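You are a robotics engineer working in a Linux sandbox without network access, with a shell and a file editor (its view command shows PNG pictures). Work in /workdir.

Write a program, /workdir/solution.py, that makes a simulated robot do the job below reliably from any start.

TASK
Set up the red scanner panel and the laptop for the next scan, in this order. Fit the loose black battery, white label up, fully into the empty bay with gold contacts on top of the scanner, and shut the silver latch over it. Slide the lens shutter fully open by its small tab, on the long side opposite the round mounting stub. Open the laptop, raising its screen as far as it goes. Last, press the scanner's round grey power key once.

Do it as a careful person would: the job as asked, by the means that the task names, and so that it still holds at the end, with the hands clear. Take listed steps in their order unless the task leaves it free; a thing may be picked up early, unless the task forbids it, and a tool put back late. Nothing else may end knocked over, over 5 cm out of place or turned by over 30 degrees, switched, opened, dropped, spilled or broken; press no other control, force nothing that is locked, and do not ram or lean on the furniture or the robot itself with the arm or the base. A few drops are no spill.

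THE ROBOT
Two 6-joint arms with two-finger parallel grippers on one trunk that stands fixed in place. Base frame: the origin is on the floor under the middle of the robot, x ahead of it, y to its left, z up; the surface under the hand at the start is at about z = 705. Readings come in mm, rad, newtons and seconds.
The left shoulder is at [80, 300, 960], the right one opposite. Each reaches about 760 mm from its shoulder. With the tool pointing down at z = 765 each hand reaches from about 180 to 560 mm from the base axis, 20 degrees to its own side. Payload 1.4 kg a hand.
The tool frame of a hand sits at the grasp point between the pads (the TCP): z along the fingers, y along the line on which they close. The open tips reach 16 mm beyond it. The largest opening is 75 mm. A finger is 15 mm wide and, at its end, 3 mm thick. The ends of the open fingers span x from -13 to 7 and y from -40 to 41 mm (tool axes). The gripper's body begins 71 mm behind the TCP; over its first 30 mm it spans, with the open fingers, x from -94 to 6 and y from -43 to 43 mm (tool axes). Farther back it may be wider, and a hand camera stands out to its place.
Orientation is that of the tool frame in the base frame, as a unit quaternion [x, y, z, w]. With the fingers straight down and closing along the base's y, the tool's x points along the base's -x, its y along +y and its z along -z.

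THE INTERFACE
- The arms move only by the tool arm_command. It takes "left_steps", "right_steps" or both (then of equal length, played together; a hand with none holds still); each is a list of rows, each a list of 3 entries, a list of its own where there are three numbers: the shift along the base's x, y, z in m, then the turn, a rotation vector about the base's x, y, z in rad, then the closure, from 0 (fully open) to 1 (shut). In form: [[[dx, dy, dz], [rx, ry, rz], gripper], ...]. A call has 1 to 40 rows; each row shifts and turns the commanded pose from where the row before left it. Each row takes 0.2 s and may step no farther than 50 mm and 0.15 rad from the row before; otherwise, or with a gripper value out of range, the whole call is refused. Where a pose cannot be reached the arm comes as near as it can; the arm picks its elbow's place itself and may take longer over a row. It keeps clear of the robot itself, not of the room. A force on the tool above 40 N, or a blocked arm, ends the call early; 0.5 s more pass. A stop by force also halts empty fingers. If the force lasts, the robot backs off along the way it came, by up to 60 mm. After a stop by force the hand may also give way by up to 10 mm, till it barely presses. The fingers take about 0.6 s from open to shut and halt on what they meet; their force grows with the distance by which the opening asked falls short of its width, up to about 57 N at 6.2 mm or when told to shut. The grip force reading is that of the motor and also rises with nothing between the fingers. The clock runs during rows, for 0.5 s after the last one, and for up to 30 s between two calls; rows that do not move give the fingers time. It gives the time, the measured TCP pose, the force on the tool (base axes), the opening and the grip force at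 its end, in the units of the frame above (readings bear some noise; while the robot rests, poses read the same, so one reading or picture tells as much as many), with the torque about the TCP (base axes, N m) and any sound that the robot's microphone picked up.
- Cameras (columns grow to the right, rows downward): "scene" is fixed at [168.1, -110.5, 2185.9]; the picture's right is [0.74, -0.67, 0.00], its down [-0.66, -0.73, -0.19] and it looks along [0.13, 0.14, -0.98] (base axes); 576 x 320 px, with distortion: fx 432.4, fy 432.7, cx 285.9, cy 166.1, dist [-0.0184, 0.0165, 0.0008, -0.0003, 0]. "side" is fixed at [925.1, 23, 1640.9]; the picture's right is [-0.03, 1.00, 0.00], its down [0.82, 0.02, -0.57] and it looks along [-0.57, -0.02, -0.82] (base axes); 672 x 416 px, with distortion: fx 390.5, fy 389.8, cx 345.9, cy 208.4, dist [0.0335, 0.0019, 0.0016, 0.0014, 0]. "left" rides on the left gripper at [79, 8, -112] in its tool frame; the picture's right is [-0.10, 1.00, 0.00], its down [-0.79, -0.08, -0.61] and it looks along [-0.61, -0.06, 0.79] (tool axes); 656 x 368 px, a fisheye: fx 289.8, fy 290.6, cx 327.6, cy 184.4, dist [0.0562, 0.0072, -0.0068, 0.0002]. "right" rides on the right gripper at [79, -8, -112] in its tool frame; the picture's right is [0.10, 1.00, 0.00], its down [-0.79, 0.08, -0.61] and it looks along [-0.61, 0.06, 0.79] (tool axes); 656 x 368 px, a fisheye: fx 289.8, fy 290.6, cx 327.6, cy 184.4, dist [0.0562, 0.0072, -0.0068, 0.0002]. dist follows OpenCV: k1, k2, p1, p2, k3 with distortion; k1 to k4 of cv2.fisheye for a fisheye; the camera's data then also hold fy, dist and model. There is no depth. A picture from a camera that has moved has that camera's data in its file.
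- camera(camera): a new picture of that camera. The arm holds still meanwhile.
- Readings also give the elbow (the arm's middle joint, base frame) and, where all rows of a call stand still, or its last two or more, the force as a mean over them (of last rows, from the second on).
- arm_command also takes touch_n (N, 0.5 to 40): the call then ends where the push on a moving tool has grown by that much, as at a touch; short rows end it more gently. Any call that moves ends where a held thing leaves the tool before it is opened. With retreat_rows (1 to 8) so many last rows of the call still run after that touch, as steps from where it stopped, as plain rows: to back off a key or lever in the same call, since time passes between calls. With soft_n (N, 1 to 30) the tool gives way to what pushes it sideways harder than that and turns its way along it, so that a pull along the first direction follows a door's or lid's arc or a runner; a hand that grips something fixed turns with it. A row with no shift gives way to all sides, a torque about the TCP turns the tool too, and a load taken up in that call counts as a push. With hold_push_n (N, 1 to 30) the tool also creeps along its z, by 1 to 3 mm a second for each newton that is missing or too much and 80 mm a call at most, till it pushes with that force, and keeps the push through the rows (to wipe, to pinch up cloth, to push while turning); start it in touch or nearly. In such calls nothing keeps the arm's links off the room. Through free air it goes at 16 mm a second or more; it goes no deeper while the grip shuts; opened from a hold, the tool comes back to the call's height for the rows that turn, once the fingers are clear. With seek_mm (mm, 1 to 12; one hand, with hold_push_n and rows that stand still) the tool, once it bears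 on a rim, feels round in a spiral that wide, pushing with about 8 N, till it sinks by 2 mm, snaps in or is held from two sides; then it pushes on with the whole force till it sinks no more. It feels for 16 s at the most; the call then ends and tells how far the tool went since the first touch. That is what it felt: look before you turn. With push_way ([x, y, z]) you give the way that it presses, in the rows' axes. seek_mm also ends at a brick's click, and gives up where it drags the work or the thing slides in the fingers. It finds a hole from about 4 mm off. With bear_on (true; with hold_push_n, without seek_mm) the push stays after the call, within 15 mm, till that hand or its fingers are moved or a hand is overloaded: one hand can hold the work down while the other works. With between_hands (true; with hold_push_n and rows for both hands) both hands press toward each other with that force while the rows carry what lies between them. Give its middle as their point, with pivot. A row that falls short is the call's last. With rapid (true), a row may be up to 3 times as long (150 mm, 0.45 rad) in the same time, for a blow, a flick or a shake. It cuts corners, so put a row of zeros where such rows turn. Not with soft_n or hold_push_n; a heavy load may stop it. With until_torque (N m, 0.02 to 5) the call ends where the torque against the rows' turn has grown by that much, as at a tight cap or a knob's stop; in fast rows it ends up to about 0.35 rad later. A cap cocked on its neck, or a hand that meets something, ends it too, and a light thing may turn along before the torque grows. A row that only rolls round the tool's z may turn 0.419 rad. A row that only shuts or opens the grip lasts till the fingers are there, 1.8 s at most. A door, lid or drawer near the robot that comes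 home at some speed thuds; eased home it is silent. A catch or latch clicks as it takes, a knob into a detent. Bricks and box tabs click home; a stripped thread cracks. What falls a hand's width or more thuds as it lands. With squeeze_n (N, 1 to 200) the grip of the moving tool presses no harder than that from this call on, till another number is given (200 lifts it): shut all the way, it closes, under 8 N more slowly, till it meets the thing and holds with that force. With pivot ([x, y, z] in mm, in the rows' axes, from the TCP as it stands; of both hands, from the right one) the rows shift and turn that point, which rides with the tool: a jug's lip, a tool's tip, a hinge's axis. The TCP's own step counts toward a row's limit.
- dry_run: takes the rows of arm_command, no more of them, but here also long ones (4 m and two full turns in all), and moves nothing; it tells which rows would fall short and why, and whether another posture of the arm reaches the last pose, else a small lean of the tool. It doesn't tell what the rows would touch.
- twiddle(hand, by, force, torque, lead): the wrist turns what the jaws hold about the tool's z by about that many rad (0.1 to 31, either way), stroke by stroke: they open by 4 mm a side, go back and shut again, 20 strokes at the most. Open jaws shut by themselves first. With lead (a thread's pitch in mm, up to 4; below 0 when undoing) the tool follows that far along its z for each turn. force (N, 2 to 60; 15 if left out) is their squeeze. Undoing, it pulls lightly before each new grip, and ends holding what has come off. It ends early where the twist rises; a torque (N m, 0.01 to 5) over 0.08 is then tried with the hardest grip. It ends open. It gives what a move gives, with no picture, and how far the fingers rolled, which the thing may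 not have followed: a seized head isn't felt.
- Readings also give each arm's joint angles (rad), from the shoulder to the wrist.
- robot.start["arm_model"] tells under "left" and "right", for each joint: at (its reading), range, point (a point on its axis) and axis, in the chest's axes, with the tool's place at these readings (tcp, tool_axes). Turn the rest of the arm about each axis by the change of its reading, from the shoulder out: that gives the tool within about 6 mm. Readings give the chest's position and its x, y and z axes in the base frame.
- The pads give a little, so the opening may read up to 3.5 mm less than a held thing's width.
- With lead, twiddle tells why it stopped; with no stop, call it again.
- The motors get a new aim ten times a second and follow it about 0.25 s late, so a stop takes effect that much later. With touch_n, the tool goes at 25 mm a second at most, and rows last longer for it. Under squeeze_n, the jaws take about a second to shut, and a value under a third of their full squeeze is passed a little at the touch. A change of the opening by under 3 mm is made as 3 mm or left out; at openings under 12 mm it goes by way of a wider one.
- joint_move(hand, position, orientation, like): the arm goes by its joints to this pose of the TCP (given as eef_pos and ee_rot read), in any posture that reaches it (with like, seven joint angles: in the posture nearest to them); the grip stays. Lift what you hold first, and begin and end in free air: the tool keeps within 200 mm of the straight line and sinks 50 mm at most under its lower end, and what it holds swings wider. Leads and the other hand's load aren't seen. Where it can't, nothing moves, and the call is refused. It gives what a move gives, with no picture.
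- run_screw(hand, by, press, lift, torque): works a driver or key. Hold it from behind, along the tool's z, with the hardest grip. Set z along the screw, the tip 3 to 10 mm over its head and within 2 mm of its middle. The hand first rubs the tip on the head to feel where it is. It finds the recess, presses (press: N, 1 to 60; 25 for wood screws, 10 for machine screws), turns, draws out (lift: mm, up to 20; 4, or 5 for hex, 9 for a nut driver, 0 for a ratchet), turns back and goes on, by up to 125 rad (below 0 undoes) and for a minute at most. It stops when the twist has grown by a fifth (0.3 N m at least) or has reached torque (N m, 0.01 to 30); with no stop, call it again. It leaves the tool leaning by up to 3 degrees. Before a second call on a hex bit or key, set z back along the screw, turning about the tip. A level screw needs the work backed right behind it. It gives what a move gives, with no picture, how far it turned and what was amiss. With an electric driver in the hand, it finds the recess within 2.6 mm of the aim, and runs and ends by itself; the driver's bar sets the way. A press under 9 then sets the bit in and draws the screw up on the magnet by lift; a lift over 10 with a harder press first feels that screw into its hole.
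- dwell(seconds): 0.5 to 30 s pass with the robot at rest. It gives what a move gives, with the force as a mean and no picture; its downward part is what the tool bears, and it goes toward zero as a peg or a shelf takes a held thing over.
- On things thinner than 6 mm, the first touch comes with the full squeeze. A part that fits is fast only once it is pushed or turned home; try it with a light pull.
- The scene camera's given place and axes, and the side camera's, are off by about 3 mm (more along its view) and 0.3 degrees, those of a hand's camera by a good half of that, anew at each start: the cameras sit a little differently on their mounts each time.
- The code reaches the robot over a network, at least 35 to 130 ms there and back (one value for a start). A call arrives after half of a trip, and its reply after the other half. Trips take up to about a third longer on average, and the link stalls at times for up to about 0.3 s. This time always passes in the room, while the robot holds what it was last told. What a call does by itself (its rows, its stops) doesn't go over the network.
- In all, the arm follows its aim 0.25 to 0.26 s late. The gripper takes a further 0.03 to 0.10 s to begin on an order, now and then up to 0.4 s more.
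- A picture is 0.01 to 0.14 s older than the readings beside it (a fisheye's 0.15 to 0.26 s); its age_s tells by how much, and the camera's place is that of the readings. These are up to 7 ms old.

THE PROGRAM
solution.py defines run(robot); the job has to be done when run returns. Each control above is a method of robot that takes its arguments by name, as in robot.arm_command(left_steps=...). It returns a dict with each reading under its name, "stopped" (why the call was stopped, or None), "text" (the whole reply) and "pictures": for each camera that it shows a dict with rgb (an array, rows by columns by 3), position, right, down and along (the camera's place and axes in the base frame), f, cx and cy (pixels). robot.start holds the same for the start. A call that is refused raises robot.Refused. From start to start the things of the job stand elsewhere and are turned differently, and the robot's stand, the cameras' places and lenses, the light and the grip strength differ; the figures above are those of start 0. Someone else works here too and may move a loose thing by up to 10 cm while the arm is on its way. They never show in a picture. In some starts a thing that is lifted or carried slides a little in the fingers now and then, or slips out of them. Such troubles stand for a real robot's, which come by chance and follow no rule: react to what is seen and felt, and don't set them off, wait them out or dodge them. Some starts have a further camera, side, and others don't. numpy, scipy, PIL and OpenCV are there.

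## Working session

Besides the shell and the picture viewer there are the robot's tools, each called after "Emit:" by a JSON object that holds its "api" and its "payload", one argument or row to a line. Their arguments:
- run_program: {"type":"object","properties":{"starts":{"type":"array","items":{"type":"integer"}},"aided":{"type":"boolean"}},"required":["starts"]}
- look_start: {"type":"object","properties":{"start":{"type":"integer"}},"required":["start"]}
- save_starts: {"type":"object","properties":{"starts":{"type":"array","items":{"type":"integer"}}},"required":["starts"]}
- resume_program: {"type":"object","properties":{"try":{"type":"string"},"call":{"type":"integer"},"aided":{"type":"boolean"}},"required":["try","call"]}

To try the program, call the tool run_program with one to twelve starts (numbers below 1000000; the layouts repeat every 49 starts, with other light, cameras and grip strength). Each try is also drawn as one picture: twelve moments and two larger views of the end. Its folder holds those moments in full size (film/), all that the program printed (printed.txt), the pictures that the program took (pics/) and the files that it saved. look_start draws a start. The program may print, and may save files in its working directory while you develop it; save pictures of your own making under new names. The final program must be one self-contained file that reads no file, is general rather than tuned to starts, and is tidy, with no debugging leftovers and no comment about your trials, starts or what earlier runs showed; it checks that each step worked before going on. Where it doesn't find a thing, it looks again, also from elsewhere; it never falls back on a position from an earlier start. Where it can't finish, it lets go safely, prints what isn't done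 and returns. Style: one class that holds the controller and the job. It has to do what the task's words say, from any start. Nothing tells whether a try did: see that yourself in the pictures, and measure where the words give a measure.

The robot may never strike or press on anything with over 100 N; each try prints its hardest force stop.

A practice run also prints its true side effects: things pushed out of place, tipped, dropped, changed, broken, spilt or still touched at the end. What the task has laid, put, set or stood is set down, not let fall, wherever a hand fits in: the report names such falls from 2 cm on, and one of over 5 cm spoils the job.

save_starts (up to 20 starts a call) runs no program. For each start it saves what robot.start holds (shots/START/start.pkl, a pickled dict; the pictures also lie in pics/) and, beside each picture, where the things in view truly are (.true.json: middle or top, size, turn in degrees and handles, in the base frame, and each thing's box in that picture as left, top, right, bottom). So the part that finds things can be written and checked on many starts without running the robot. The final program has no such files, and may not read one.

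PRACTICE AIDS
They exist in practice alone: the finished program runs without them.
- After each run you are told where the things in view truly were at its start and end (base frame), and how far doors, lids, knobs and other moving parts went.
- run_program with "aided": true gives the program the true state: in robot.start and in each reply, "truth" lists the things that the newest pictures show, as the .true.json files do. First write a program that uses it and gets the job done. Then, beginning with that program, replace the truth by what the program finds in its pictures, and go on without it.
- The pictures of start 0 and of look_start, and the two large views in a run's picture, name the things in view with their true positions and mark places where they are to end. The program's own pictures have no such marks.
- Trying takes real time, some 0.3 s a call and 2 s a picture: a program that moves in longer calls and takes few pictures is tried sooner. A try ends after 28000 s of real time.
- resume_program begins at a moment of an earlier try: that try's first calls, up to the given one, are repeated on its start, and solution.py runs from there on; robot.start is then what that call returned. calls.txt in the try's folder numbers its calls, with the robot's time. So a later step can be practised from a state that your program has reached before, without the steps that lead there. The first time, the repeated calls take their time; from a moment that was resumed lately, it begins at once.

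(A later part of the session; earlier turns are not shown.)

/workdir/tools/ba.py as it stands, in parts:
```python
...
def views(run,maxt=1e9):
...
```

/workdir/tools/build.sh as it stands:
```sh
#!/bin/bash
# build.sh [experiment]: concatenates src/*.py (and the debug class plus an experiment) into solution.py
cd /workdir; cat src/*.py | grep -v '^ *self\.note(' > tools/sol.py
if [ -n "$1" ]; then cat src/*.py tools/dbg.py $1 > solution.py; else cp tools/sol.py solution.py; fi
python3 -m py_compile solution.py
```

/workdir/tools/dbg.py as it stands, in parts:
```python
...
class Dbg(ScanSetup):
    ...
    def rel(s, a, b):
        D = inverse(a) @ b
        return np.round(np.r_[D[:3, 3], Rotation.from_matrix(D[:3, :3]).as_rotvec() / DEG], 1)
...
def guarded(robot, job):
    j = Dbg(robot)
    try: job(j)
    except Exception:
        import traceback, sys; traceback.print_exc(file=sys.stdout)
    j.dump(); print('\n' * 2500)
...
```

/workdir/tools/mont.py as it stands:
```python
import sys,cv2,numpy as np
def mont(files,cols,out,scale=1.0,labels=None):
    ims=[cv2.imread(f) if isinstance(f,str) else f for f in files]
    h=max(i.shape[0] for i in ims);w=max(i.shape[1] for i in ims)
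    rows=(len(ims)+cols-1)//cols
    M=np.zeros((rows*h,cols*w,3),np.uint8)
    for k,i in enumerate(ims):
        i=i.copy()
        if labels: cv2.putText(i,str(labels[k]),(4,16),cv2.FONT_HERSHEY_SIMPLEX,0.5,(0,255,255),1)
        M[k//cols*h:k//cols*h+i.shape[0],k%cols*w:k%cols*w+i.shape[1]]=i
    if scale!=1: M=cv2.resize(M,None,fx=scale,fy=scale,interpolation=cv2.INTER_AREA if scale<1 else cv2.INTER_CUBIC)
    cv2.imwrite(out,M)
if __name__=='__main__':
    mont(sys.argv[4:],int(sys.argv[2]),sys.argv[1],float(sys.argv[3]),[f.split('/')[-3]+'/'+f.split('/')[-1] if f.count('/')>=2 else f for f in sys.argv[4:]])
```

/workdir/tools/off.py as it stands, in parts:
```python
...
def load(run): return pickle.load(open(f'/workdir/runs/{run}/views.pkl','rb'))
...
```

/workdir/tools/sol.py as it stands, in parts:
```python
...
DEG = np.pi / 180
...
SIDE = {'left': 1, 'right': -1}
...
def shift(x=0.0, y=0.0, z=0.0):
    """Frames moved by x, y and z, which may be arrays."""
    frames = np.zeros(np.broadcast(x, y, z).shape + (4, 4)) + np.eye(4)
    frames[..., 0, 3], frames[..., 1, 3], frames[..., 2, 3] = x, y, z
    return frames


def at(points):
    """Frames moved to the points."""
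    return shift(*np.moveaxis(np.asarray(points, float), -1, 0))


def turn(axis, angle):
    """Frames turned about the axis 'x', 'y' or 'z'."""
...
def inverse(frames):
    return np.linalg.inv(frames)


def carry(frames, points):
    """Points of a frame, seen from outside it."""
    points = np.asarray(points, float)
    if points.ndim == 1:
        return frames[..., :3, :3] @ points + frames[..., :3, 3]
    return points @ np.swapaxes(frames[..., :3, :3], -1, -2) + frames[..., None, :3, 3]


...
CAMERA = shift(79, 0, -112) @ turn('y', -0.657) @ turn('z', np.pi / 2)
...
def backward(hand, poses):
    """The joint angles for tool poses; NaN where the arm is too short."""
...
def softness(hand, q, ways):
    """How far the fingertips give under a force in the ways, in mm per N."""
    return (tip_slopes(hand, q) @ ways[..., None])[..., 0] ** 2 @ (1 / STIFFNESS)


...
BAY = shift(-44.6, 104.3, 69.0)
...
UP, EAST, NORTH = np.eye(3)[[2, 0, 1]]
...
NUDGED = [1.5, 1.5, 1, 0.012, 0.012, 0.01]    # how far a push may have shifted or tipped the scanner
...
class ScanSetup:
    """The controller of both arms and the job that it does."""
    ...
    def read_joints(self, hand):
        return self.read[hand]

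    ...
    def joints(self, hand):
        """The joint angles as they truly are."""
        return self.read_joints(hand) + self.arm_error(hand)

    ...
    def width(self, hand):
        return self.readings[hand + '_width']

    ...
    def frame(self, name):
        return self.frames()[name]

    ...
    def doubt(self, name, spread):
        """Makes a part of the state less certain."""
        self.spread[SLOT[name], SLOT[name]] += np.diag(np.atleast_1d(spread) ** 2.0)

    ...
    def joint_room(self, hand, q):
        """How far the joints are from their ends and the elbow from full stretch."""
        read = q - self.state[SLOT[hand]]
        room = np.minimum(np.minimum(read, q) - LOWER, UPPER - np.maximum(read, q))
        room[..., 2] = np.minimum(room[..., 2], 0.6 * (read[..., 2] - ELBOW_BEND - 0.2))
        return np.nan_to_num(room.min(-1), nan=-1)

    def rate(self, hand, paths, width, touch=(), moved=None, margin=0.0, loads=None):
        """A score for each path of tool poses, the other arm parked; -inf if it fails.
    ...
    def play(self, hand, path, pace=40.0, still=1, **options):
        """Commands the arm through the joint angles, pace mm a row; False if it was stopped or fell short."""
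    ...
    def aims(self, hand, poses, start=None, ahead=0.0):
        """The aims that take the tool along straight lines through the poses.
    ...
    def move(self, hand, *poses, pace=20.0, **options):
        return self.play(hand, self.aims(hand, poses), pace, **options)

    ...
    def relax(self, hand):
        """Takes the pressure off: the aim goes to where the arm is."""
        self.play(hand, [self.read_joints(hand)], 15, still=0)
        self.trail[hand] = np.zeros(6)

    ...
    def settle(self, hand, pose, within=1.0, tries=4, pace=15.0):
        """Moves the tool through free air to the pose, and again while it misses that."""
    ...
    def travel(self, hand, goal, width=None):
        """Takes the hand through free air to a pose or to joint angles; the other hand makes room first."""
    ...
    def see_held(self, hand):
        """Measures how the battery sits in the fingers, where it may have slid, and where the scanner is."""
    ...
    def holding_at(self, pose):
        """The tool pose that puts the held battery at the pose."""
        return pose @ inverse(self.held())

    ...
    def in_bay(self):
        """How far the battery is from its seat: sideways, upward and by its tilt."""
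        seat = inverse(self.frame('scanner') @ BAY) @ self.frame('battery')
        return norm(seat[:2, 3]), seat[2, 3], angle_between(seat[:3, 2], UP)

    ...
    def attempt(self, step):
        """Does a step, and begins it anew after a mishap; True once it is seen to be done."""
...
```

```bash
cd /workdir && cat > exp/e26.py <<'E'
def run(robot): guarded(robot, job)
def dip2(side, inward, height, pitch, roll):
    corner = np.array([19 * side, 42, 0])
    tilt = turn('x', -4 * DEG * pitch) @ turn('y', 7 * DEG * side * roll)
    return BAY @ at(corner + [-side * inward, -inward, height]) @ tilt @ at(-corner)
class Over(Exception): pass
SEQ = {
 'A': [((0, 1.5, 1, 1), (4.5, 0, 0)), ((0, 0, 1, 0), (3, 0, -0.5)), ((0, 0, 1, 0), (0, 5, -0.5)), ((0, 0, 0, 0), (0, 4, -2)), ((0, 0, 0, 0), (0, 0, -3))],
 'B': [((0, 1.5, 1, 1), (4.5, 3, 0)), ((0, 0, 0.5, 0), (3, 3, -1)), ((0, 0, 0, 0), (0, 6, -2)), ((0, 0, 0, 0), (0, 0, -3))],
 'C': [((0, 1.5, 1, 1), (0, 4, 0)), ((0, 1.5, 1, 1), (5, 1.5, 0)), ((0, 0, 0, 0), (3, 2, -1)), ((0, 0, 0, 0), (0, 5, -2)), ((0, 0, 0, 0), (0, 0, -3))],
}
def trials(j, hand):
    rng = np.random.default_rng(1); R = {}
    off = np.eye(4)
    tool = lambda *d: j.holding_at(j.frame('scanner') @ off @ dip2(*d))
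    j.travel(hand, shift(z=45) @ tool(1, 5, 0, 0, 0)); j.see_held(hand)
    paths = np.array([[tool(side, 0, 12, 1, 1), tool(side, 0, 5, 1, 1)] for side in (1, -1)])
    scores = np.maximum(j.rate(hand, paths, j.width(hand), ('rim', 'strip', 'post', 'bar')), j.joint_room(hand, backward(hand, paths)).min(1) - 9)
    side = (1, -1)[scores.argmax()]
    S = j.frame('scanner')[:3, :3]
    print('side', side, scores.round(1), 'eye', carry(inverse(j.frame('scanner')), carry(j.tool(hand), CAMERA[:3, 3])).round(), 'soft', softness(hand, j.joints(hand), S.T).round(1))
    pos = lambda: '[' + ' '.join('%.1f' % v for v in j.rel(j.frame('scanner') @ BAY, j.frame('battery'))[:5]) + ']'
    try:
      for r in range(4):
        off = shift(*rng.normal(0, 1.0, 3) * (r > 0))
        for name in SEQ:
            j.settle(hand, shift(*S @ [0, 6, 0]) @ tool(side, 4, 15, 1, 1), 2, 2); j.see_held(hand)
            j.settle(hand, tool(side, 4, 11, 1, 1), 1.5, 3)
            j.heard, sag = '', j.aim[hand] - j.read_joints(hand)
            j.settle(hand, tool(side, 4, 1.5, 1, 1), 2.5, 2, pace=6); log = pos()
            start, ahead = None, 0
            for dip, force in SEQ[name]:
                goal, give = tool(side, *dip), j.give(hand, S @ np.multiply(force, [side, 1, 1]))
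                j.play(hand, j.aims(hand, [goal], start, give - ahead), 8, still=0); start, ahead = goal, give
                log += ' ' + pos()
            for force in (7, 7):
                if 'snap' not in j.heard and j.in_bay()[1] < 5: j.play(hand, [j.aim[hand] + j.give(hand, -force * UP)], 8)
            ok = 'snap' in j.heard
            j.relax(hand); j.doubt('scanner', NUDGED)
            if not ok or r == 0: j.see_held(hand)
            R[name] = R.get(name, '') + ('.' if ok else 'X')
            print('T', name, off[:3, 3].round(1), 'OK' if ok else '--', log, pos())
            j.play(hand, [j.read_joints(hand) + sag], 10, still=0)
            for _ in range(5):
                j.move(hand, shift(z=14) @ j.tool(hand), pace=8)
                if j.in_bay()[1] > 8 and (not ok or 'pop' in j.heard): break
            j.doubt('scanner', NUDGED); j.doubt('battery', [0.2, 1, 1, 0.03, 0.01, 0.01])
    finally:
        for k, v in R.items(): print('SUM', k, v)
    raise Over
def job(j):
    Dbg.insert = trials
    j.attempt(j.survey)
    try: j.attempt(j.fit_battery)
    except Over: pass
E
tools/build.sh exp/e26.py && echo ok
```

```text
ok
```

Emit:
{"api": "run_program", "payload": {
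  "starts": [333,407],
  "aided": true
}}

```text
start 333: the program ran to its end; ended at 267 s after 235 calls; force stops 0; side effects: battery is still touched; picture: runs/061_start333/film.png
truly, at the start (base frame, mm): red scanner panel middle [462.0, 59.0, 755.0], turned 103.0 degrees; battery latch middle [413.0, 36.0, 811.0], turned to 90.0 degrees (shut 0.0, open 90.0); lens shutter middle [447.0, 184.0, 742.0], slid to 0.0 (shut 0.0, open 34.0); laptop lid middle [563.0, 549.0, 815.0], turned to 30.0 degrees (shut 0.0, open 110.0); scanner power key middle [590.0, 47.0, 775.0], slid to -0.0 (shut 0.0, open 2.0); battery pack middle [212.0, 283.0, 720.0], turned -45.0 degrees; laptop space key middle [497.0, 561.0, 738.0], slid to -0.0 (shut 0.0, open 2.0); laptop middle [527.0, 553.0, 725.0], turned -42.0 degrees; scanner scan key middle [551.0, 38.0, 775.0], slid to -0.0 (shut 0.0, open 2.0); laptop enter key middle [624.0, 496.0, 738.0], slid to -0.0 (shut 0.0, open 2.0); laptop escape key middle [475.0, 710.0, 738.0], slid to -0.0 (shut 0.0, open 2.0)
truly, at the end (base frame, mm): red scanner panel middle [461.0, 59.0, 755.0], turned 103.0 degrees; battery latch middle [412.0, 36.0, 811.0], turned to 90.0 degrees (shut 0.0, open 90.0); lens shutter middle [447.0, 185.0, 742.0], slid to 0.0 (shut 0.0, open 34.0); laptop lid middle [563.0, 549.0, 815.0], turned to 30.0 degrees (shut 0.0, open 110.0); scanner power key middle [589.0, 47.0, 775.0], slid to -0.0 (shut 0.0, open 2.0); battery pack middle [371.0, -7.0, 824.0], turned 103.0 degrees; scanner scan key middle [550.0, 39.0, 775.0], slid to -0.0 (shut 0.0, open 2.0)
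truly, parts that move: battery latch turns from 0 (shut) to 90 (open) degrees: 90 at the start, 90 to 90 on the way, 90 at the end; lens shutter slides from 0 (shut) to 34 (open) mm: 0 at the start, 0 to 0 on the way, 0 at the end; laptop lid turns from 0 (shut) to 110 (open) degrees: 30 at the start, 30 to 30 on the way, 30 at the end; scanner power key slides from 0 (shut) to 2 (open) mm: -0 at the start, -0 to -0 on the way, -0 at the end; laptop space key slides from 0 (shut) to 2 (open) mm: -0 at the start, -0 to -0 on the way, -0 at the end; scanner scan key slides from 0 (shut) to 2 (open) mm: -0 at the start, -0 to -0 on the way, -0 at the end; laptop enter key slides from 0 (shut) to 2 (open) mm: -0 at the start, -0 to -0 on the way, -0 at the end; laptop escape key slides from 0 (shut) to 2 (open) mm: -0 at the start, -0 to -0 on the way, -0 at the end

start 407: the program ran to its end; ended at 256 s after 231 calls; force stops 0; side effects: battery is still touched; picture: runs/061_start407/film.png
truly, at the start (base frame, mm): red scanner panel middle [286.0, -70.0, 755.0], turned -21.0 degrees; battery latch middle [294.0, -16.0, 811.0], turned to 90.0 degrees (shut 0.0, open 90.0); lens shutter middle [399.0, -127.0, 742.0], slid to 0.0 (shut 0.0, open 34.0); laptop lid middle [737.0, 140.0, 815.0], turned to 30.0 degrees (shut 0.0, open 110.0); scanner power key middle [206.0, -170.0, 775.0], slid to -0.0 (shut 0.0, open 2.0); battery pack middle [300.0, 200.0, 720.0], turned -90.0 degrees; scanner scan key middle [220.0, -132.0, 775.0], slid to -0.0 (shut 0.0, open 2.0); laptop space key middle [698.0, 196.0, 738.0], slid to -0.0 (shut 0.0, open 2.0); laptop middle [714.0, 168.0, 725.0], turned -87.0 degrees; laptop escape key middle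 [788.0, 316.0, 738.0], slid to -0.0 (shut 0.0, open 2.0); laptop cord middle [616.0, 431.0, 540.0]; laptop enter key middle [742.0, 60.0, 738.0], slid to -0.0 (shut 0.0, open 2.0)
truly, at the end (base frame, mm): red scanner panel middle [286.0, -69.0, 755.0], turned -21.0 degrees; battery latch middle [293.0, -16.0, 811.0], turned to 90.0 degrees (shut 0.0, open 90.0); lens shutter middle [399.0, -126.0, 742.0], slid to 0.0 (shut 0.0, open 34.0); laptop lid middle [737.0, 140.0, 815.0], turned to 30.0 degrees (shut 0.0, open 110.0); scanner power key middle [206.0, -169.0, 775.0], slid to -0.0 (shut 0.0, open 2.0); battery pack middle [285.0, 41.0, 804.0], turned -23.0 degrees; scanner scan key middle [220.0, -132.0, 775.0], slid to -0.0 (shut 0.0, open 2.0); laptop space key middle [698.0, 196.0, 738.0], slid to -0.0 (shut 0.0, open 2.0)
truly, parts that move: battery latch turns from 0 (shut) to 90 (open) degrees: 90 at the start, 89.9 to 90 on the way, 90 at the end; lens shutter slides from 0 (shut) to 34 (open) mm: 0 at the start, 0 to 0 on the way, 0 at the end; laptop lid turns from 0 (shut) to 110 (open) degrees: 30 at the start, 30 to 30 on the way, 30 at the end; scanner power key slides from 0 (shut) to 2 (open) mm: -0 at the start, -0 to -0 on the way, -0 at the end; scanner scan key slides from 0 (shut) to 2 (open) mm: -0 at the start, -0 to -0 on the way, -0 at the end; laptop space key slides from 0 (shut) to 2 (open) mm: -0 at the start, -0 to -0 on the way, -0 at the end; laptop escape key slides from 0 (shut) to 2 (open) mm: -0 at the start, -0 to -0 on the way, -0 at the end; laptop enter key slides from 0 (shut) to 2 (open) mm: -0 at the start, -0 to -0 on the way, -0 at the end
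```

```bash
cd /workdir && for s in 333 407; do echo == $s; grep -E '^(T |SUM|side|Trace|  File|[A-Za-z]*Error)' runs/061_start$s/printed.txt; done
```

```text
== 333
side -1 [ 9.2 14. ] eye [-47.  68. 271.] soft [7.6 4.8 4. ]
T A [0. 0. 0.] -- [2.7 -6.6 16.1 -5.2 -6.8] [-5.2 -3.6 13.8 -5.4 -6.1] [-4.9 -4.6 11.7 -6.3 1.2] [-3.9 -3.1 10.9 -6.2 1.1] [-3.2 -3.3 8.3 -2.8 0.7] [-2.4 -6.0 8.3 -3.0 0.7] [-1.4 -6.9 10.9 -3.1 0.4]
T B [0. 0. 0.] -- [3.6 -4.8 14.6 -4.7 -7.2] [-3.6 -2.2 12.2 -4.9 -6.6] [-3.7 -2.8 8.8 -3.6 0.5] [-1.5 -2.0 7.1 -3.2 0.0] [-1.2 -6.1 7.9 -3.6 0.0] [-2.2 -6.0 8.9 -3.3 -0.4]
T C [0. 0. 0.] -- [2.3 -4.5 16.2 -4.6 -6.8] [0.7 -0.3 15.3 -5.1 -7.6] [-4.3 -0.3 14.9 -5.8 -6.3] [-2.3 -2.8 12.7 -3.6 0.1] [-1.3 -1.3 11.7 -3.7 -0.2] [-1.0 -3.7 12.3 -3.8 -0.5] [0.2 -2.2 13.2 -3.9 -1.4]
T A [-1.3  0.9  0.4] -- [-0.5 -6.9 13.3 -5.4 -6.3] [-3.2 -3.4 12.7 -5.3 -6.5] [-3.1 -4.3 9.9 -6.0 0.3] [-1.7 -1.0 9.1 -5.7 0.2] [-0.7 -2.1 10.1 -3.0 -0.6] [-0.6 -3.5 10.3 -3.0 -0.6] [-1.6 -3.8 10.9 -2.6 -1.0]
T B [-1.3  0.9  0.4] -- [3.9 -3.5 12.8 -4.6 -7.5] [-3.9 0.5 10.8 -4.6 -6.9] [-3.6 -0.4 8.1 -4.3 0.0] [-1.4 -0.3 7.1 -3.7 -0.6] [-1.1 -3.1 7.6 -3.6 -0.4] [-1.9 -3.0 10.1 -3.0 -0.8]
T C [-1.3  0.9  0.4] -- [0.8 -4.5 12.1 -4.6 -6.5] [-1.5 3.2 11.7 -4.3 -6.7] [-3.5 2.2 12.5 -4.5 -6.6] [-3.7 2.6 6.5 -0.6 0.6] [-2.1 3.8 5.6 -0.4 0.3] [-1.0 -0.2 6.1 -0.8 0.1] [-1.7 1.3 5.6 -0.4 -0.1]
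T A [-0.5  0.6  0.4] -- [0.8 -4.6 11.3 -4.3 -6.5] [-3.4 -2.2 11.6 -4.8 -6.8] [-3.1 -3.2 9.9 -5.6 0.4] [-2.1 -0.5 8.5 -5.2 0.4] [-1.9 0.1 6.5 -1.7 -0.1] [-0.6 -3.1 6.7 -2.0 -0.1] [-2.0 -4.3 9.9 -1.3 -0.3]
T B [-0.5  0.6  0.4] -- [1.1 -6.6 15.9 -5.4 -6.4] [-4.8 -2.2 13.0 -5.1 -6.2] [-4.4 -2.9 9.9 -3.8 0.7] [-3.0 -1.6 7.1 -1.8 0.5] [-2.2 -5.2 7.5 -2.0 0.6] [-2.4 -5.6 10.4 -1.7 0.5]
T C [-0.5  0.6  0.4] OK [1.3 -5.3 16.2 -4.9 -6.6] [-0.3 -0.8 15.5 -5.8 -8.1] [-4.5 0.2 15.7 -5.6 -7.0] [-4.0 -0.2 10.0 -2.1 0.3] [-2.7 0.9 8.5 -1.8 0.2] [-1.3 -4.1 6.2 -1.9 0.2] [-1.6 -5.0 7.9 -2.2 0.3]
T A [0.3 0.  0.5] -- [1.1 -6.5 15.9 -5.2 -6.4] [-5.0 -3.9 13.3 -5.2 -6.0] [-4.5 -5.4 11.1 -5.7 1.2] [-4.2 -3.2 10.4 -5.7 0.9] [-2.7 -5.0 7.9 -3.0 0.5] [-2.8 -6.3 8.2 -3.3 0.6] [-2.1 -5.4 9.2 -3.4 0.5]
T B [0.3 0.  0.5] -- [3.1 -4.8 14.8 -4.7 -6.8] [-3.6 -0.9 11.9 -4.8 -6.9] [-3.7 -2.0 8.7 -3.6 0.2] [-2.2 -1.4 7.3 -3.1 0.0] [-1.1 -5.1 7.8 -3.2 -0.3] [-2.7 -5.7 11.3 -2.7 -0.3]
T C [0.3 0.  0.5] OK [2.2 -7.1 16.5 -5.2 -6.7] [0.4 -2.0 15.1 -5.4 -8.0] [-4.4 0.4 15.0 -5.3 -6.6] [-4.1 -0.1 8.7 -1.2 0.7] [-2.7 0.6 7.4 -1.1 0.8] [-1.5 -3.1 6.6 -1.4 0.6] [-1.6 -4.3 8.6 -1.7 0.7]
SUM A XXXX
SUM B XXXX
SUM C XX..
== 407
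side -1 [15.9 19.4] eye [-51.  90. 268.] soft [7.2 3.  3. ]
T A [0. 0. 0.] -- [5.2 -4.3 11.4 -4.8 -7.4] [-6.4 -7.6 9.1 -6.2 -6.1] [-5.7 -6.1 6.2 -6.1 0.5] [-2.4 -2.1 5.1 -5.3 0.4] [-2.8 -4.1 6.6 -2.7 0.6] [-2.7 -5.9 6.9 -3.0 0.7] [0.3 -5.0 8.1 -3.4 0.5]
T B [0. 0. 0.] OK [3.9 -4.8 9.6 -4.6 -7.3] [-4.0 -3.1 8.6 -4.9 -7.1] [-5.7 -1.8 1.9 -2.5 0.8] [-2.4 0.8 1.4 -1.0 0.3] [-2.9 -2.1 2.1 -1.4 0.3] [-1.0 -0.5 3.5 -1.4 0.0]
T C [0. 0. 0.] -- [4.6 -5.1 10.8 -4.9 -7.1] [4.6 -1.9 9.9 -4.8 -8.3] [-5.9 -5.6 8.4 -5.4 -6.6] [-5.5 -4.3 4.7 -2.6 1.1] [-3.1 -2.1 4.1 -2.3 0.6] [-2.3 -5.5 4.6 -2.5 0.6] [0.1 -4.5 5.0 -2.7 -0.0]
T A [-1.3  0.9  0.4] -- [2.5 -5.3 11.3 -5.0 -7.3] [-6.7 -5.2 9.4 -5.7 -6.4] [-5.6 -4.5 6.5 -5.4 0.3] [-1.3 0.9 4.7 -4.4 0.6] [-1.6 0.3 3.0 -1.0 0.6] [-2.4 -2.1 3.4 -1.3 0.7] [-0.9 -2.6 6.5 -1.3 0.2]
T B [-1.3  0.9  0.4] -- [2.6 -7.0 13.7 -5.9 -7.1] [-0.7 -5.2 12.0 -5.8 -8.2] [-0.5 -6.3 11.8 -4.3 -0.9] [3.5 -2.2 10.2 -1.4 -1.2] [2.9 -5.2 10.8 -1.7 -1.0] [4.9 -5.5 14.3 -2.0 -1.4]
T C [-1.3  0.9  0.4] -- [2.4 -5.5 14.1 -5.7 -7.1] [1.8 -2.9 12.6 -5.5 -7.8] [-5.8 -7.3 13.0 -6.6 -7.7] [-4.3 -6.5 11.7 -3.1 -0.3] [-1.2 -3.6 11.3 -2.8 0.1] [-1.6 -6.7 11.2 -3.0 0.4] [0.8 -6.9 15.6 -3.4 -0.1]
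T A [-0.5  0.6  0.4] -- [5.0 -6.8 14.5 -5.8 -7.3] [-2.9 -7.9 13.6 -6.5 -7.9] [-1.6 -8.2 14.3 -7.0 -0.9] [1.2 -4.6 14.1 -6.6 -0.7] [1.8 -4.9 11.2 -2.3 -0.8] [1.3 -7.1 11.2 -2.4 -0.7] [3.4 -7.1 15.6 -2.5 -1.1]
T B [-0.5  0.6  0.4] -- [5.5 -8.0 15.6 -6.1 -8.0] [2.1 -5.8 13.7 -6.0 -8.5] [2.3 -7.4 13.9 -5.3 -1.1] [5.5 -4.3 11.5 -1.6 -1.2] [5.1 -7.2 12.0 -1.9 -1.1] [7.1 -7.2 16.1 -2.0 -1.5]
T C [-0.5  0.6  0.4] -- [5.0 -7.6 15.8 -5.9 -7.7] [4.7 -4.1 14.5 -5.5 -8.4] [-3.6 -8.6 14.2 -6.3 -7.7] [-2.6 -8.2 11.9 -2.9 -0.4] [0.7 -5.3 10.9 -2.6 -0.2] [0.2 -8.6 11.2 -2.7 0.2] [2.8 -8.1 15.8 -3.0 -0.2]
T A [0.3 0.  0.5] -- [5.3 -9.1 15.7 -6.9 -7.5] [1.0 -10.2 14.6 -6.9 -8.3] [1.9 -9.5 15.3 -7.2 -0.8] [5.0 -6.1 15.2 -6.9 -0.5] [5.1 -6.5 12.4 -2.9 -0.8] [4.5 -9.1 12.1 -3.0 -0.6] [7.5 -8.4 15.9 -3.3 -1.1]
T B [0.3 0.  0.5] -- [4.7 -7.0 14.7 -5.6 -7.1] [0.8 -6.0 13.3 -6.2 -8.8] [1.7 -7.4 12.6 -4.9 -1.1] [4.3 -3.9 10.5 -1.9 -1.1] [4.1 -6.6 10.8 -2.1 -1.0] [6.4 -6.2 14.6 -2.4 -1.4]
T C [0.3 0.  0.5] -- [4.0 -6.8 14.0 -5.6 -7.0] [3.9 -3.2 12.7 -5.4 -8.2] [-0.3 -7.3 13.4 -6.2 -8.6] [1.0 -6.8 10.4 -2.7 -1.0] [3.0 -3.6 9.9 -2.3 -1.0] [2.6 -6.2 10.2 -2.6 -0.8] [4.8 -5.6 14.2 -2.8 -1.2]
SUM A XXXX
SUM B .XXX
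SUM C XXXX
```

```bash
cd /workdir && cat > /tmp/a.py <<'E'
import pickle,sys
for run in ('061_start333','061_start407'):
    V=pickle.load(open(f'/workdir/runs/{run}/views.pkl','rb'))
    print(run)
    for i,d in enumerate(V):
        if d.get('holder') not in SIDE or d['pic'] is None: continue
        j=ScanSetup.__new__(ScanSetup); j.__dict__.update({k:x for k,x in V[i].items() if k!='pic'})
        T=d['truth']
        if i==10: print(T['battery pack'],T['red scanner panel'])
        s,b=T['red scanner panel'],T['battery pack']
        S=shift(*s['centre'][:2],705)@turn('z',s['yaw']*DEG)
        c=carry(inverse(S@BAY),np.array(b['centre']))
        e=carry(inverse(j.frame('scanner')@BAY)@j.frame('battery'),[0,0,15])
        print(i,'%.0f'%d['readings']['t'],'true',(c-[0,0,15]).round(1),'yaw %.1f tilt %s'%(b['yaw']-s['yaw'],b.get('tilt')),'est',(e-[0,0,15]).round(1), j.rel(j.frame('scanner')@BAY,j.frame('battery'))[3:] if hasattr(j,'rel') else '')
E
tools/build.sh; tools/py < /tmp/a.py
```

```text
061_start333
19 53 true [328.8  73.3 -38. ] yaw -152.0 tilt 1 est [328.8  67.6 -36.5] 
20 61 true [-0.4  7.7 34. ] yaw 0.0 tilt 2 est [-2.6  0.7 41.9] 
21 63 true [ 4.8  3.4 10. ] yaw 0.0 tilt 10 est [ 2.   2.2 18. ] 
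22 77 true [ 0.1 -3.7  3. ] yaw 0.0 tilt 4 est [-2.  -5.5 10.5] 
23 80 true [ 3.8  3.6 12. ] yaw 0.0 tilt 9 est [ 0.7  3.2 19.8] 
24 94 true [-0.9 -3.5  3. ] yaw 0.0 tilt 4 est [-2.  -5.9  9.6] 
25 98 true [ 3.6  2.7 14. ] yaw 0.0 tilt 9 est [ 0.8  3.3 20. ] 
26 113 true [1.  0.2 5. ] yaw 0.0 tilt 3 est [ 0.1 -2.5 15. ] 
27 116 true [ 2.9  3.9 12. ] yaw 0.0 tilt 7 est [-0.2  4.6 20.9] 
28 129 true [-0.4 -1.5  5. ] yaw 0.0 tilt 2 est [-1.1 -3.6 12.1] 
29 134 true [ 0.7  3.3 14. ] yaw 0.0 tilt 8 est [-2.1  3.9 21.1] 
30 147 true [-0.2 -0.6  4. ] yaw 0.0 tilt 4 est [-1.1 -3.  10.1] 
31 150 true [ 3.8  3.6 13. ] yaw 0.0 tilt 9 est [ 1.1  4.2 20. ] 
32 163 true [-0.5  2.6  1. ] yaw 0.0 tilt 2 est [-1.   0.2  7.1] 
33 166 true [ 3.8  3.6 17. ] yaw 0.0 tilt 9 est [ 1.5  3.7 21.3] 
34 178 true [-0.4 -1.5  4. ] yaw 0.0 tilt 4 est [-0.4 -2.6  8. ] 
35 182 true [ 5.   4.4 14. ] yaw 0.0 tilt 10 est [ 1.9  3.7 20.6] 
36 193 true [-0.4 -1.5  3. ] yaw 0.0 tilt 4 est [-1.4 -5.   9.4] 
37 197 true [ 5.   4.4 13. ] yaw 0.0 tilt 10 est [ 1.8  2.7 20.9] 
38 216 true [ 6.5  6.1 12. ] yaw 0.0 tilt 10 est [ 5.3  2.5 19.8] 
39 229 true [-0.7 -2.5  3. ] yaw -1.0 tilt 4 est [-2.7 -6.4 10.4] 
40 233 true [ 4.8  3.4 13. ] yaw 0.0 tilt 9 est [ 2.9  3.2 19.8] 
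41 244 true [-0.7 -2.5  4. ] yaw 0.0 tilt 4 est [-1.2 -4.7 10.1] 
42 249 true [ 6.   4.2 13. ] yaw 0.0 tilt 9 est [ 2.1  3.1 20.6] 
061_start407
19 52 true [-30.2 151.9 -43. ] yaw -64.0 tilt 2 est [-29.7 150.  -41.8] 
20 56 true [-9.   4.7 27. ] yaw 0.0 tilt 5 est [-9.4  1.1 36.2] 
21 58 true [ 4.3  3.4 14. ] yaw 0.0 tilt 7 est [ 3.6  2.4 20.7] 
22 71 true [ 1.8 -4.   4. ] yaw 0.0 tilt 2 est [-1.4 -5.8  9.2] 
23 75 true [ 0.2  2.9 14. ] yaw 0.0 tilt 7 est [ 0.9  4.1 19.6] 
24 85 true [0.  0.7 0. ] yaw 0.0 tilt 0 est [-2.2 -2.   3.5] 
25 90 true [ 0.6  2.  16. ] yaw 1.0 tilt 7 est [ 0.1  2.5 20.1] 
26 106 true [ 0.9 -4.3  3. ] yaw 0.0 tilt 4 est [-1.1 -5.1  5.7] 
27 110 true [-1.3  1.3 17. ] yaw 0.0 tilt 9 est [ 0.5  4.2 20.6] 
28 125 true [ 0.7 -1.2  3. ] yaw 1.0 tilt 4 est [-1.2 -2.2  5. ] 
29 129 true [ 1.7  4.6 16. ] yaw 0.0 tilt 10 est [ 1.3  4.5 20.6] 
30 140 true [ 5.9 -3.5 10. ] yaw 0.0 tilt 5 est [ 3.6 -5.5 13.4] 
31 143 true [ 1.2  3.3 15. ] yaw 0.0 tilt 10 est [ 1.8  3.8 20.9] 
32 156 true [ 1.8 -4.  10. ] yaw 0.0 tilt 5 est [ 0.  -7.3 14.7] 
33 159 true [ 2.1  3.6 15. ] yaw 0.0 tilt 10 est [ 2.5  3.5 21.4] 
34 172 true [ 5.  -3.8  9. ] yaw 0.0 tilt 5 est [ 2.4 -7.2 14.2] 
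35 177 true [ 1.7  4.6 14. ] yaw 0.0 tilt 10 est [ 1.4  4.2 20.8] 
36 190 true [ 8.1 -3.7  9. ] yaw -1.0 tilt 5 est [ 6.1 -7.3 14.7] 
37 193 true [ 2.7  4.9 13. ] yaw 0.0 tilt 10 est [ 1.4  3.9 21.3] 
38 205 true [ 5.  -3.8  8. ] yaw -1.0 tilt 3 est [ 1.9 -8.1 14.8] 
39 209 true [ 3.6  5.3 12. ] yaw -1.0 tilt 9 est [ 2.7  3.6 20.4] 
40 220 true [ 9.4 -4.3  8. ] yaw 0.0 tilt 4 est [ 6.  -8.7 15.4] 
41 224 true [ 3.6  5.3 12. ] yaw 0.0 tilt 10 est [ 2.9  3.8 21.1] 
42 236 true [ 8.7 -2.4  7. ] yaw -1.0 tilt 4 est [ 4.7 -6.8 14. ] 
43 240 true [ 4.5  5.6 11. ] yaw 0.0 tilt 9 est [ 3.8  4.2 20.2] 
44 253 true [ 7.  -0.9  6. ] yaw -1.0 tilt 4 est [ 3.  -6.2 13.3] 
```

```bash
cd /workdir && cat tools/off.py && cat src/30_filter.py
```

```text
import sys,pickle,time; sys.path.insert(0,'/workdir/tools')
from sol import *
import sol
from truth import truth
from mont import mont
class Fake:
    def __init__(s,start): s.start=start; s.pics=dict(start['pictures'])
    def camera(s,camera): return {'pictures':{camera:s.pics[camera]}}
def shot(s): return ScanSetup(Fake(pickle.load(open(f'/workdir/shots/{s}/start.pkl','rb'))))
def true_frames(T):
    if not isinstance(T,dict): T=truth(T)
    P=lambda t:shift(*t['centre'][:2],TABLE)@turn('z',t['yaw']*DEG)
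    return dict(scanner=P(T['red scanner panel']),battery=P(T['battery pack']),laptop=P(T['laptop'])@shift(30.3,137.65))
def diff(A,B): D=inverse(B)@A; return np.round([*D[:3,3],heading(D)/DEG],1)
def draw(j,view,names,k=1,g=0.6,crop=None):
    im=cv2.resize((255*(view['rgb'][...,::-1]/255.)**g*(0.75+0.25*view['free'][...,None])).astype(np.uint8),None,fx=k,fy=k,interpolation=cv2.INTER_CUBIC)
    for n in names:
        e,px,nn,sc=j.visible_edges(view,EDGES[n],j.state)
        if not len(e): continue
        off,c=find_edges(view,e['colour'],px,nn,np.full(len(e),2.5))
        for p,o,cc in zip(px,off,c): cv2.circle(im,np.int32(np.round(((p+.5)*k-.5)*8)).tolist(),9,(0,255,0) if cc>0.035 and abs(o)<1.5 else (255,80,0),-1,cv2.LINE_AA,3)
    return im
def load(run): return pickle.load(open(f'/workdir/runs/{run}/views.pkl','rb'))
def restore(d):
    """(job, view) as they were when the picture was taken"""
    j=ScanSetup.__new__(ScanSetup); j.__dict__.update({k:x for k,x in pickle.loads(pickle.dumps(d)).items() if k!='pic'})
    if 'read' not in d: j.take_readings(j.readings)
    if d['pic'] is None: return j,None
    v=dict(d['pic']); v['planes']=colour_planes(v['rgb']); v['free']=j.free_pixels(v); return j,v
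def ortho(j,view,frame,o,ex,ey,ur,vr,k=5,g=0.45,step=10):
    us=np.arange(ur[0],ur[1],1/k); vs=np.arange(vr[1],vr[0],-1/k); U,W=np.meshgrid(us,vs)
    P=np.array(o,float)+U[...,None]*np.array(ex,float)+W[...,None]*np.array(ey,float)
    im=cv2.remap(view['rgb'],project(view,carry(inverse(j.camera_frame(view))@frame,P.reshape(-1,3))).reshape(U.shape+(2,)).astype(np.float32),None,cv2.INTER_CUBIC)
    im=im[...,::-1].astype(np.float32); im=(255*np.clip(im/max(np.percentile(im,97),1),0,1)**g).astype(np.uint8).copy()
    for u in range(int(np.ceil(ur[0]/step))*step,int(ur[1]),step):
        x=int((u-ur[0])*k); cv2.putText(im,str(u),(x-10,im.shape[0]-4),0,0.35,(255,0,0))
        for w in range(int(np.ceil(vr[0]/step))*step,int(vr[1]),step): cv2.circle(im,(x,int((vr[1]-w)*k)),1,(0,255,0),-1)
    for w in range(int(np.ceil(vr[0]/step))*step,int(vr[1]),step): cv2.putText(im,str(w),(0,int((vr[1]-w)*k)+3),0,0.35,(255,0,0))
    return im


class ScanSetup:
    """The controller of both arms and the job that it does."""

    def __init__(self, robot):
        self.robot = robot
        self.heard = ''
        self.take_readings(robot.start)
        self.fixed_cameras = [name for name in ('scene', 'side') if name in robot.start['pictures']]
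        self.state = np.zeros(_ENDS[-1])
        self.spread = np.diag(np.concatenate(list(UNKNOWNS.values())) ** 2)
        self.state[SLOT['lid']] = 30 * DEG
        self.anchor = {}
        self.home = {}
        self.done, self.useless = [], []
        self.grasp_cost = GRASP_COST.copy()
        self.holder, self.taken_from = 'room', None
        self.face, self.key_touched = None, False
        self.calibrated = set()
        self.lens = {}
        self.aim = {hand: self.read_joints(hand) for hand in SIDE}
        self.trail = {hand: np.zeros(6) for hand in SIDE}
        self.closure = {hand: 0.0 for hand in SIDE}
        self.last_seen = dict(self.aim)
        self.random = np.random.default_rng(0)

    # ------------------------------------------------------------------ what is known

    def read_joints(self, hand):
        return self.read[hand]

    def take_readings(self, readings):
        """Keeps a reply, and the joint angles that agree best with both its angles and its tool poses."""
        self.readings, self.read = readings, {}
        for hand in SIDE:
            q = np.delete(np.array(readings[hand + '_joint angles'], float), 2)
            slopes, error = tip_slopes(hand, q), readings[hand + '_eef_pos'] - forward(hand, q)[:3, 3]
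            self.read[hand] = q + slopes @ np.linalg.solve(slopes.T @ slopes + 300 ** 2 * np.eye(3), error)
        self.heard += str(readings.get('heard') or '')

    def arm_error(self, hand, state=None):
        state = self.state if state is None else state
        return state[..., SLOT[hand]] + state[..., SLOT[hand + ' play']]

    def joints(self, hand):
        """The joint angles as they truly are."""
        return self.read_joints(hand) + self.arm_error(hand)

    def tool(self, hand):
        return forward(hand, self.joints(hand))

    def width(self, hand):
        return self.readings[hand + '_width']

    def value(self, name):
        return self.state[SLOT[name]][0]

    def frames(self, state=None):
        """The frames of the hands and of all things found so far."""
        state = self.state if state is None else state
        frames = {hand: forward(hand, self.read_joints(hand) + self.arm_error(hand, state)) for hand in SIDE}
        frames['room'] = np.eye(4)
        for name in ('scanner', 'laptop', 'battery'):
            if name in self.anchor:
                parent = frames[self.holder if name == 'battery' else 'room']
                frames[name] = parent @ self.anchor[name] @ twist(state[..., SLOT[name]])
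        latch, shutter, lid = (state[..., SLOT[name].start] for name in ('latch', 'shutter', 'lid'))
        if 'scanner' in frames:
            frames['latch'] = frames['scanner'] @ LATCH_PIVOT @ turn('z', latch)
            frames['shutter'] = frames['scanner'] @ shift(y=shutter)
        if 'laptop' in frames:
            frames['lid'] = frames['laptop'] @ HINGE @ turn('x', -lid)
        return frames

    def frame(self, name):
        return self.frames()[name]

    def assume(self, name, value, spread):
        """Sets a part of the state anew, with the given uncertainty."""
        slot = SLOT[name]
        self.state[slot] = value
        self.spread[slot, :] = self.spread[:, slot] = 0
        self.spread[slot, slot] = np.diag(np.atleast_1d(spread) ** 2.0)

    def place(self, name, pose, spread, holder='room'):
        """Takes a thing to be at the pose; the battery may ride on a hand or on the scanner."""
        if name == 'battery':
            self.holder = holder
        self.anchor[name] = inverse(self.frame(holder)) @ pose
        self.assume(name, 0, spread)

    @contextmanager
    def supposing(self, name, pose):
        """Takes a thing to be at the pose for the time of a plan."""
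        anchor = self.anchor[name]
        self.anchor[name] = pose @ inverse(twist(self.state[SLOT[name]]))
        yield
        self.anchor[name] = anchor

    def riders(self, name):
        """The frames that move with a thing."""
        return RIDERS[name] + ('battery',) * (self.holder == name)

    def doubt(self, name, spread):
        """Makes a part of the state less certain."""
        self.spread[SLOT[name], SLOT[name]] += np.diag(np.atleast_1d(spread) ** 2.0)

    # ------------------------------------------------------------------------- seeing

    def look(self, camera):
        """Takes a picture and prepares it: its colour planes and where the robot does not hide it.

        Open fingers in a hand's own picture tell how its camera sits on the mount.
        """
        view = dict(self.robot.camera(camera=camera)['pictures'][camera], name=camera)
        given = at(view['position'])
        given[:3, :3] = Rotation.from_matrix(np.array([view['right'], view['down'], view['along']]).T).as_matrix()
        if camera not in self.lens:
            self.lens[camera] = inverse(forward(camera, self.read_joints(camera))) @ given if camera in SIDE else given
        for hand in SIDE:
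            slot, moved = SLOT[hand + ' play'], np.abs(self.read_joints(hand) - self.last_seen[hand]).sum()
            kept = np.exp(-moved / 0.8 - 0.02)
            self.state[slot] *= kept
            self.spread[slot, :] *= kept
            self.spread[:, slot] *= kept
            self.doubt(hand + ' play', PLAY * np.sqrt(1 - kept ** 2))
            self.last_seen[hand] = self.read_joints(hand)
        view['planes'], view['free'] = colour_planes(view['rgb']), np.ones(view['rgb'].shape[:2], np.float32)
        if camera in SIDE and self.width(camera) > OPEN - 0.7:
            self.correct(view, camera, share=0.75)
        view['free'] = self.free_pixels(view)
        return view

    def camera_frame(self, view, state=None, frames=None):
        state = self.state if state is None else state
        parent = (frames or self.frames(state))[view['name'] if view['name'] in SIDE else 'room']
        return parent @ self.lens[view['name']] @ twist(state[..., SLOT[view['name'] + ' mount']])

    def free_pixels(self, view):
        """1 where the picture is not covered by the robot's arms or by the lens's dark corners."""
        hidden = np.zeros(view['rgb'].shape[:2], np.uint8)
        to_camera = inverse(self.camera_frame(view))
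        for hand in SIDE:
            frames = arm_frames(hand, self.joints(hand))
            if hand == view['name']:
                half = self.width(hand) / 2
                blocks = [[[x, side * (half + y), z] for z, back, thick in pair for x in (7, back) for y in (0, thick)]
                          for pair in zip(FINGER, FINGER[1:]) for side in (1, -1)]
                blocks += [np.column_stack(grid((7, -60), (y, y + 8), (-63, -110))) for y in range(-48, 48, 8)]
                for block in blocks:
                    corners = project(view, carry(to_camera @ frames[-1], block))
                    cv2.fillConvexPoly(hidden, cv2.convexHull(np.int32(np.round(corners))), 1)
            else:
                balls = np.vstack([finger_balls(self.width(hand)), HAND_BALLS])
                balls[:, :3] = carry(frames[-1], balls[:, :3])
                balls = np.vstack([balls, np.column_stack([link_centres(frames), LINK_RADII])])
                centres = carry(to_camera, balls[:, :3])
                for pixel, centre, radius in zip(project(view, centres), centres, balls[:, 3] + 10):
                    if centre[2] > radius:
                        cv2.circle(hidden, np.int32(np.round(pixel)).tolist(),
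                                   int(view['f'] * radius / norm(centre)), 1, -1)
        rows, columns = np.indices(hidden.shape)
        if view['model'] == 'fisheye':
            hidden[np.hypot(columns - view['cx'], rows - view['cy']) > 1.125 * view['f']] = 1
        hidden[[0, -1]] = hidden[:, [0, -1]] = 1
        size = 11 if view['name'] in SIDE else 5
        return np.float32(1 - cv2.dilate(hidden, np.ones((size, size), np.uint8)))

    def in_sight(self, eye, points, frames, ignore=()):
        """Whether no known thing stands between the eye and each point."""
        clear = np.ones(np.broadcast(eye, points).shape[:-1], bool)
        for part, name, low, high in PARTS:
            if name in frames and name not in ignore:
                inside = inverse(frames[name])
                clear &= ~box_crossed(carry(inside, eye), carry(inside, points), low, high)
        return clear

    def edge_pixels(self, view, edges, state, offset=0):
        frames = self.frames(state)
        to_camera = inverse(self.camera_frame(view, state, frames))
        points, local = edges['point'] + offset, np.zeros(state.shape[:-1] + (len(edges), 3))
        for name in set(edges['frame']):
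            mine = edges['frame'] == name
            local[..., mine, :] = carry(to_camera @ frames[name], points[mine])
        return project(view, local)

    def visible_edges(self, view, edges, state):
        """Those of the edges that the picture should show, their pixels, normals and pixels per mm."""
        frames = self.frames(state)
        eye = self.camera_frame(view, state, frames)[:3, 3]
        points, towards = np.zeros((2, len(edges), 3))
        for name in set(edges['frame']):
            mine = edges['frame'] == name
            points[mine] = carry(frames[name], edges['point'][mine])
            towards[mine] = carry(inverse(frames[name]), eye) - edges['point'][mine]
        pixels = self.edge_pixels(view, edges, state)
        along = unit(self.edge_pixels(view, edges, state, 0.3 * edges['along']) - pixels)
        normals = along[:, ::-1] * [1, -1]
        bounding = edges['from'] < 0
        outside = self.edge_pixels(view, edges, state, 0.3 * (edges['out'] + edges['face'] * bounding[:, None]))
        outward = ((outside - pixels) * normals).sum(1)
        seen = (((unit(towards) * edges['face']).sum(1) > 0.06 * ~bounding) & (sample(view['free'], pixels) > 0.9)
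                & ((towards * edges['out']).sum(1) * edges['from'] >= 0) & self.in_sight(eye, points, frames))
        return edges[seen], pixels[seen], (normals * np.sign(outward)[:, None])[seen], view['f'] / norm(towards[seen])

    def match(self, view, *names):
        """Fits the state to the named edges in a picture: (share of them found, their number, state, spread)."""
        model = np.concatenate([EDGES[name] for name in names])
        values, axes = np.linalg.eigh(self.spread)
        root = (axes * np.sqrt(np.maximum(values, 0)))[:, values > 1e-14]
        step, size = np.zeros(root.shape[1]), root.shape[1]
        for widest in (40, 24, 12, 6, 3.5, 2.5, 2.5):
            state = self.state + root @ step
            edges, pixels, normals, scale = self.visible_edges(view, model, state)
            if len(edges) < 8:
                return 0.0, 0, self.state, self.spread
            moved = self.edge_pixels(view, edges, state + 1e-3 * root.T)
            slope = ((moved - pixels) * normals).sum(2).T / 1e-3
            reach = np.minimum(widest, 3 * norm(slope) + 2.5)
            offset, contrast = find_edges(view, edges['colour'], pixels, normals, reach)
            found, wanted, miss = contrast > 0.035, offset + slope @ step, offset
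            for _ in range(6):
                weight = found / (0.8 + 0.6 * scale) ** 2 / (1 + (miss / np.maximum(reach / 4, 0.8)) ** 2)
                stiffness = np.eye(size) + slope.T @ (slope * weight[:, None])
                step = np.linalg.solve(stiffness, slope.T @ (weight * wanted))
                miss = wanted - slope @ step
        good = found & (np.abs(miss) < 1.2 + 0.3 * scale)
        share = good.mean() if step @ step < 60 else 0.0
        return share, int(good.sum()), self.state + root @ step, root @ np.linalg.solve(stiffness, root.T)

    def correct(self, view, *names, share=0.6, least=14):
        """Corrects the state by the named edges if the picture shows them about where they are expected."""
        found, count, state, spread = self.match(view, *names)
        if found < share or count < least:
            return False
        self.state, self.spread = state, spread
        return True

    def scan(self, view, name, values, spread, *edges):
        """Tries the values for a moving part and keeps the one whose edges fit best; False if none fits."""
        before, fits = (self.state.copy(), self.spread.copy()), []
        for value in values:
            self.assume(name, value, spread)
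            fits.append(self.match(view, *edges))
            self.state, self.spread = before[0].copy(), before[1].copy()
        share, count, state, spread = max(fits, key=lambda fit: fit[0] * fit[1])
        if share < 0.75 or count < 30:
            return False
        self.state, self.spread = state, spread
        return True

    def measure(self, view, name, values):
        """Sets a metal part, which may look light or dark, to the value at which its edges stand out most."""
        scores = []
        for value in values:
            self.assume(name, value, values[1] - values[0])
            _, pixels, normals, _ = self.visible_edges(view, EDGES[name], self.state)
            sides = pixels + normals * np.array([-1.3, 1.3])[:, None, None]
            light, red = (sample(view['planes'][colour], sides) for colour in (LIGHT, RED))
            contrast = np.hypot(np.diff(light, axis=0), np.diff(red, axis=0)) / (light.sum(0) + 0.2)
            scores.append(np.minimum(contrast, 0.25).sum() / (len(pixels) + 5))
        self.assume(name, values[np.argmax(scores)], values[1] - values[0])
        return self.value(name)

    def may_lie(self, points, face):
        """Whether the battery could lie at the points: on the scanner, or beside it and in front of the laptop.

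        A tipped battery is not looked for on the scanner's strip, which is as dark as it is.
        """
        frames = self.frames()
        gaps = {part: box_distance(carry(inverse(frames[name]), points - 10 * UP), np.subtract(low, 20 * UP), high)
                for part, name, low, high in PARTS if name in ('scanner', 'laptop')}
        beside = (np.min(list(gaps.values()), 0) > 12) & (carry(inverse(frames['laptop']), points)[..., 1] < -150)
        on_top = (gaps['scanner'] == 0) & (gaps['strip'] > 12)
        if face == 'label':
            on_top = np.minimum(gaps['scanner'], gaps['strip']) == 0
        return np.where(points[..., 2] > TABLE + 55, on_top, beside & (points[..., 0] > 150))

    def search(self, view, look, marks, centre, radius, step, yaws, floor, count):
        """The poses within radius of centre at which a thing's marks agree best with the picture, with their scores."""
        pad = int(max(norm(m[:, :2]).max() for m in marks.values()) / step) + 2
        size = 2 * int(radius / step) + 1
        axis = (np.arange(size + 2 * pad) - size // 2 - pad) * step
        xs, ys = np.meshgrid(centre[0] + axis, centre[1] + axis, indexing='ij')
        camera, is_battery = self.camera_frame(view), look not in FOOTING
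        things = {name: frame for name, frame in self.frames().items()
                  if name == 'room' or is_battery and name == 'scanner' and floor == TABLE}
        score = np.zeros((len(yaws), size, size), np.float32)
        for colour, points in marks.items():
            layers, blur = {}, 0.35 * step * view['f'] / norm(camera[:3, 3] - [*centre, floor])
            plane = cv2.GaussianBlur(view['planes'][colour], (0, 0), blur)
            for z in set(points[:, 2]):
                world = np.stack([xs, ys, np.full_like(xs, floor + z)], -1).reshape(-1, 3)
                pixels = project(view, carry(inverse(camera), world))
                free = (sample(view['free'], pixels) > 0.9) & self.in_sight(camera[:3, 3], world, things)
                seen = sample(plane, pixels) * free
                layers[z] = np.float32(np.stack([free, seen, seen ** 2]).reshape((3,) + xs.shape))
            for k, yaw in enumerate(yaws):
                sums = np.zeros((2, 3, size, size), np.float32)
                cells = np.int32(np.round(carry(turn('z', yaw), points[:, :3])[:, :2] / step)) + pad
                for (i, j), (z, much) in zip(cells, points[:, 2:]):
                    sums[int(much)] += layers[z][:, i:i + size, j:j + size]
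                total = sums.sum(0)
                number = total[0] + 1e-3
                means = sums[:, 1] / (sums[:, 0] + 1e-3)
                variance = np.maximum(total[2] / number - (total[1] / number) ** 2, 0)
                agreement = (means[1] - means[0]) * np.sqrt(sums[0, 0] * sums[1, 0] / (variance + 0.04 ** 2)) / number
                score[k] += agreement * np.minimum(number / (0.7 * len(points)), 1) / len(marks)
        if is_battery:
            score *= self.may_lie(np.stack([xs, ys, np.full_like(xs, floor)], -1)[pad:-pad, pad:-pad], look)
        best = []
        for _ in range(count):
            k, i, j = np.unravel_index(score.argmax(), score.shape)
            best.append((float(score[k, i, j]), shift(xs[i + pad, 0], ys[0, j + pad], floor) @ turn('z', yaws[k])))
            near = 6
            score[np.abs(wrap(yaws - yaws[k])) < 35 * DEG, max(i - near, 0):i + near, max(j - near, 0):j + near] = -1
        return best
```

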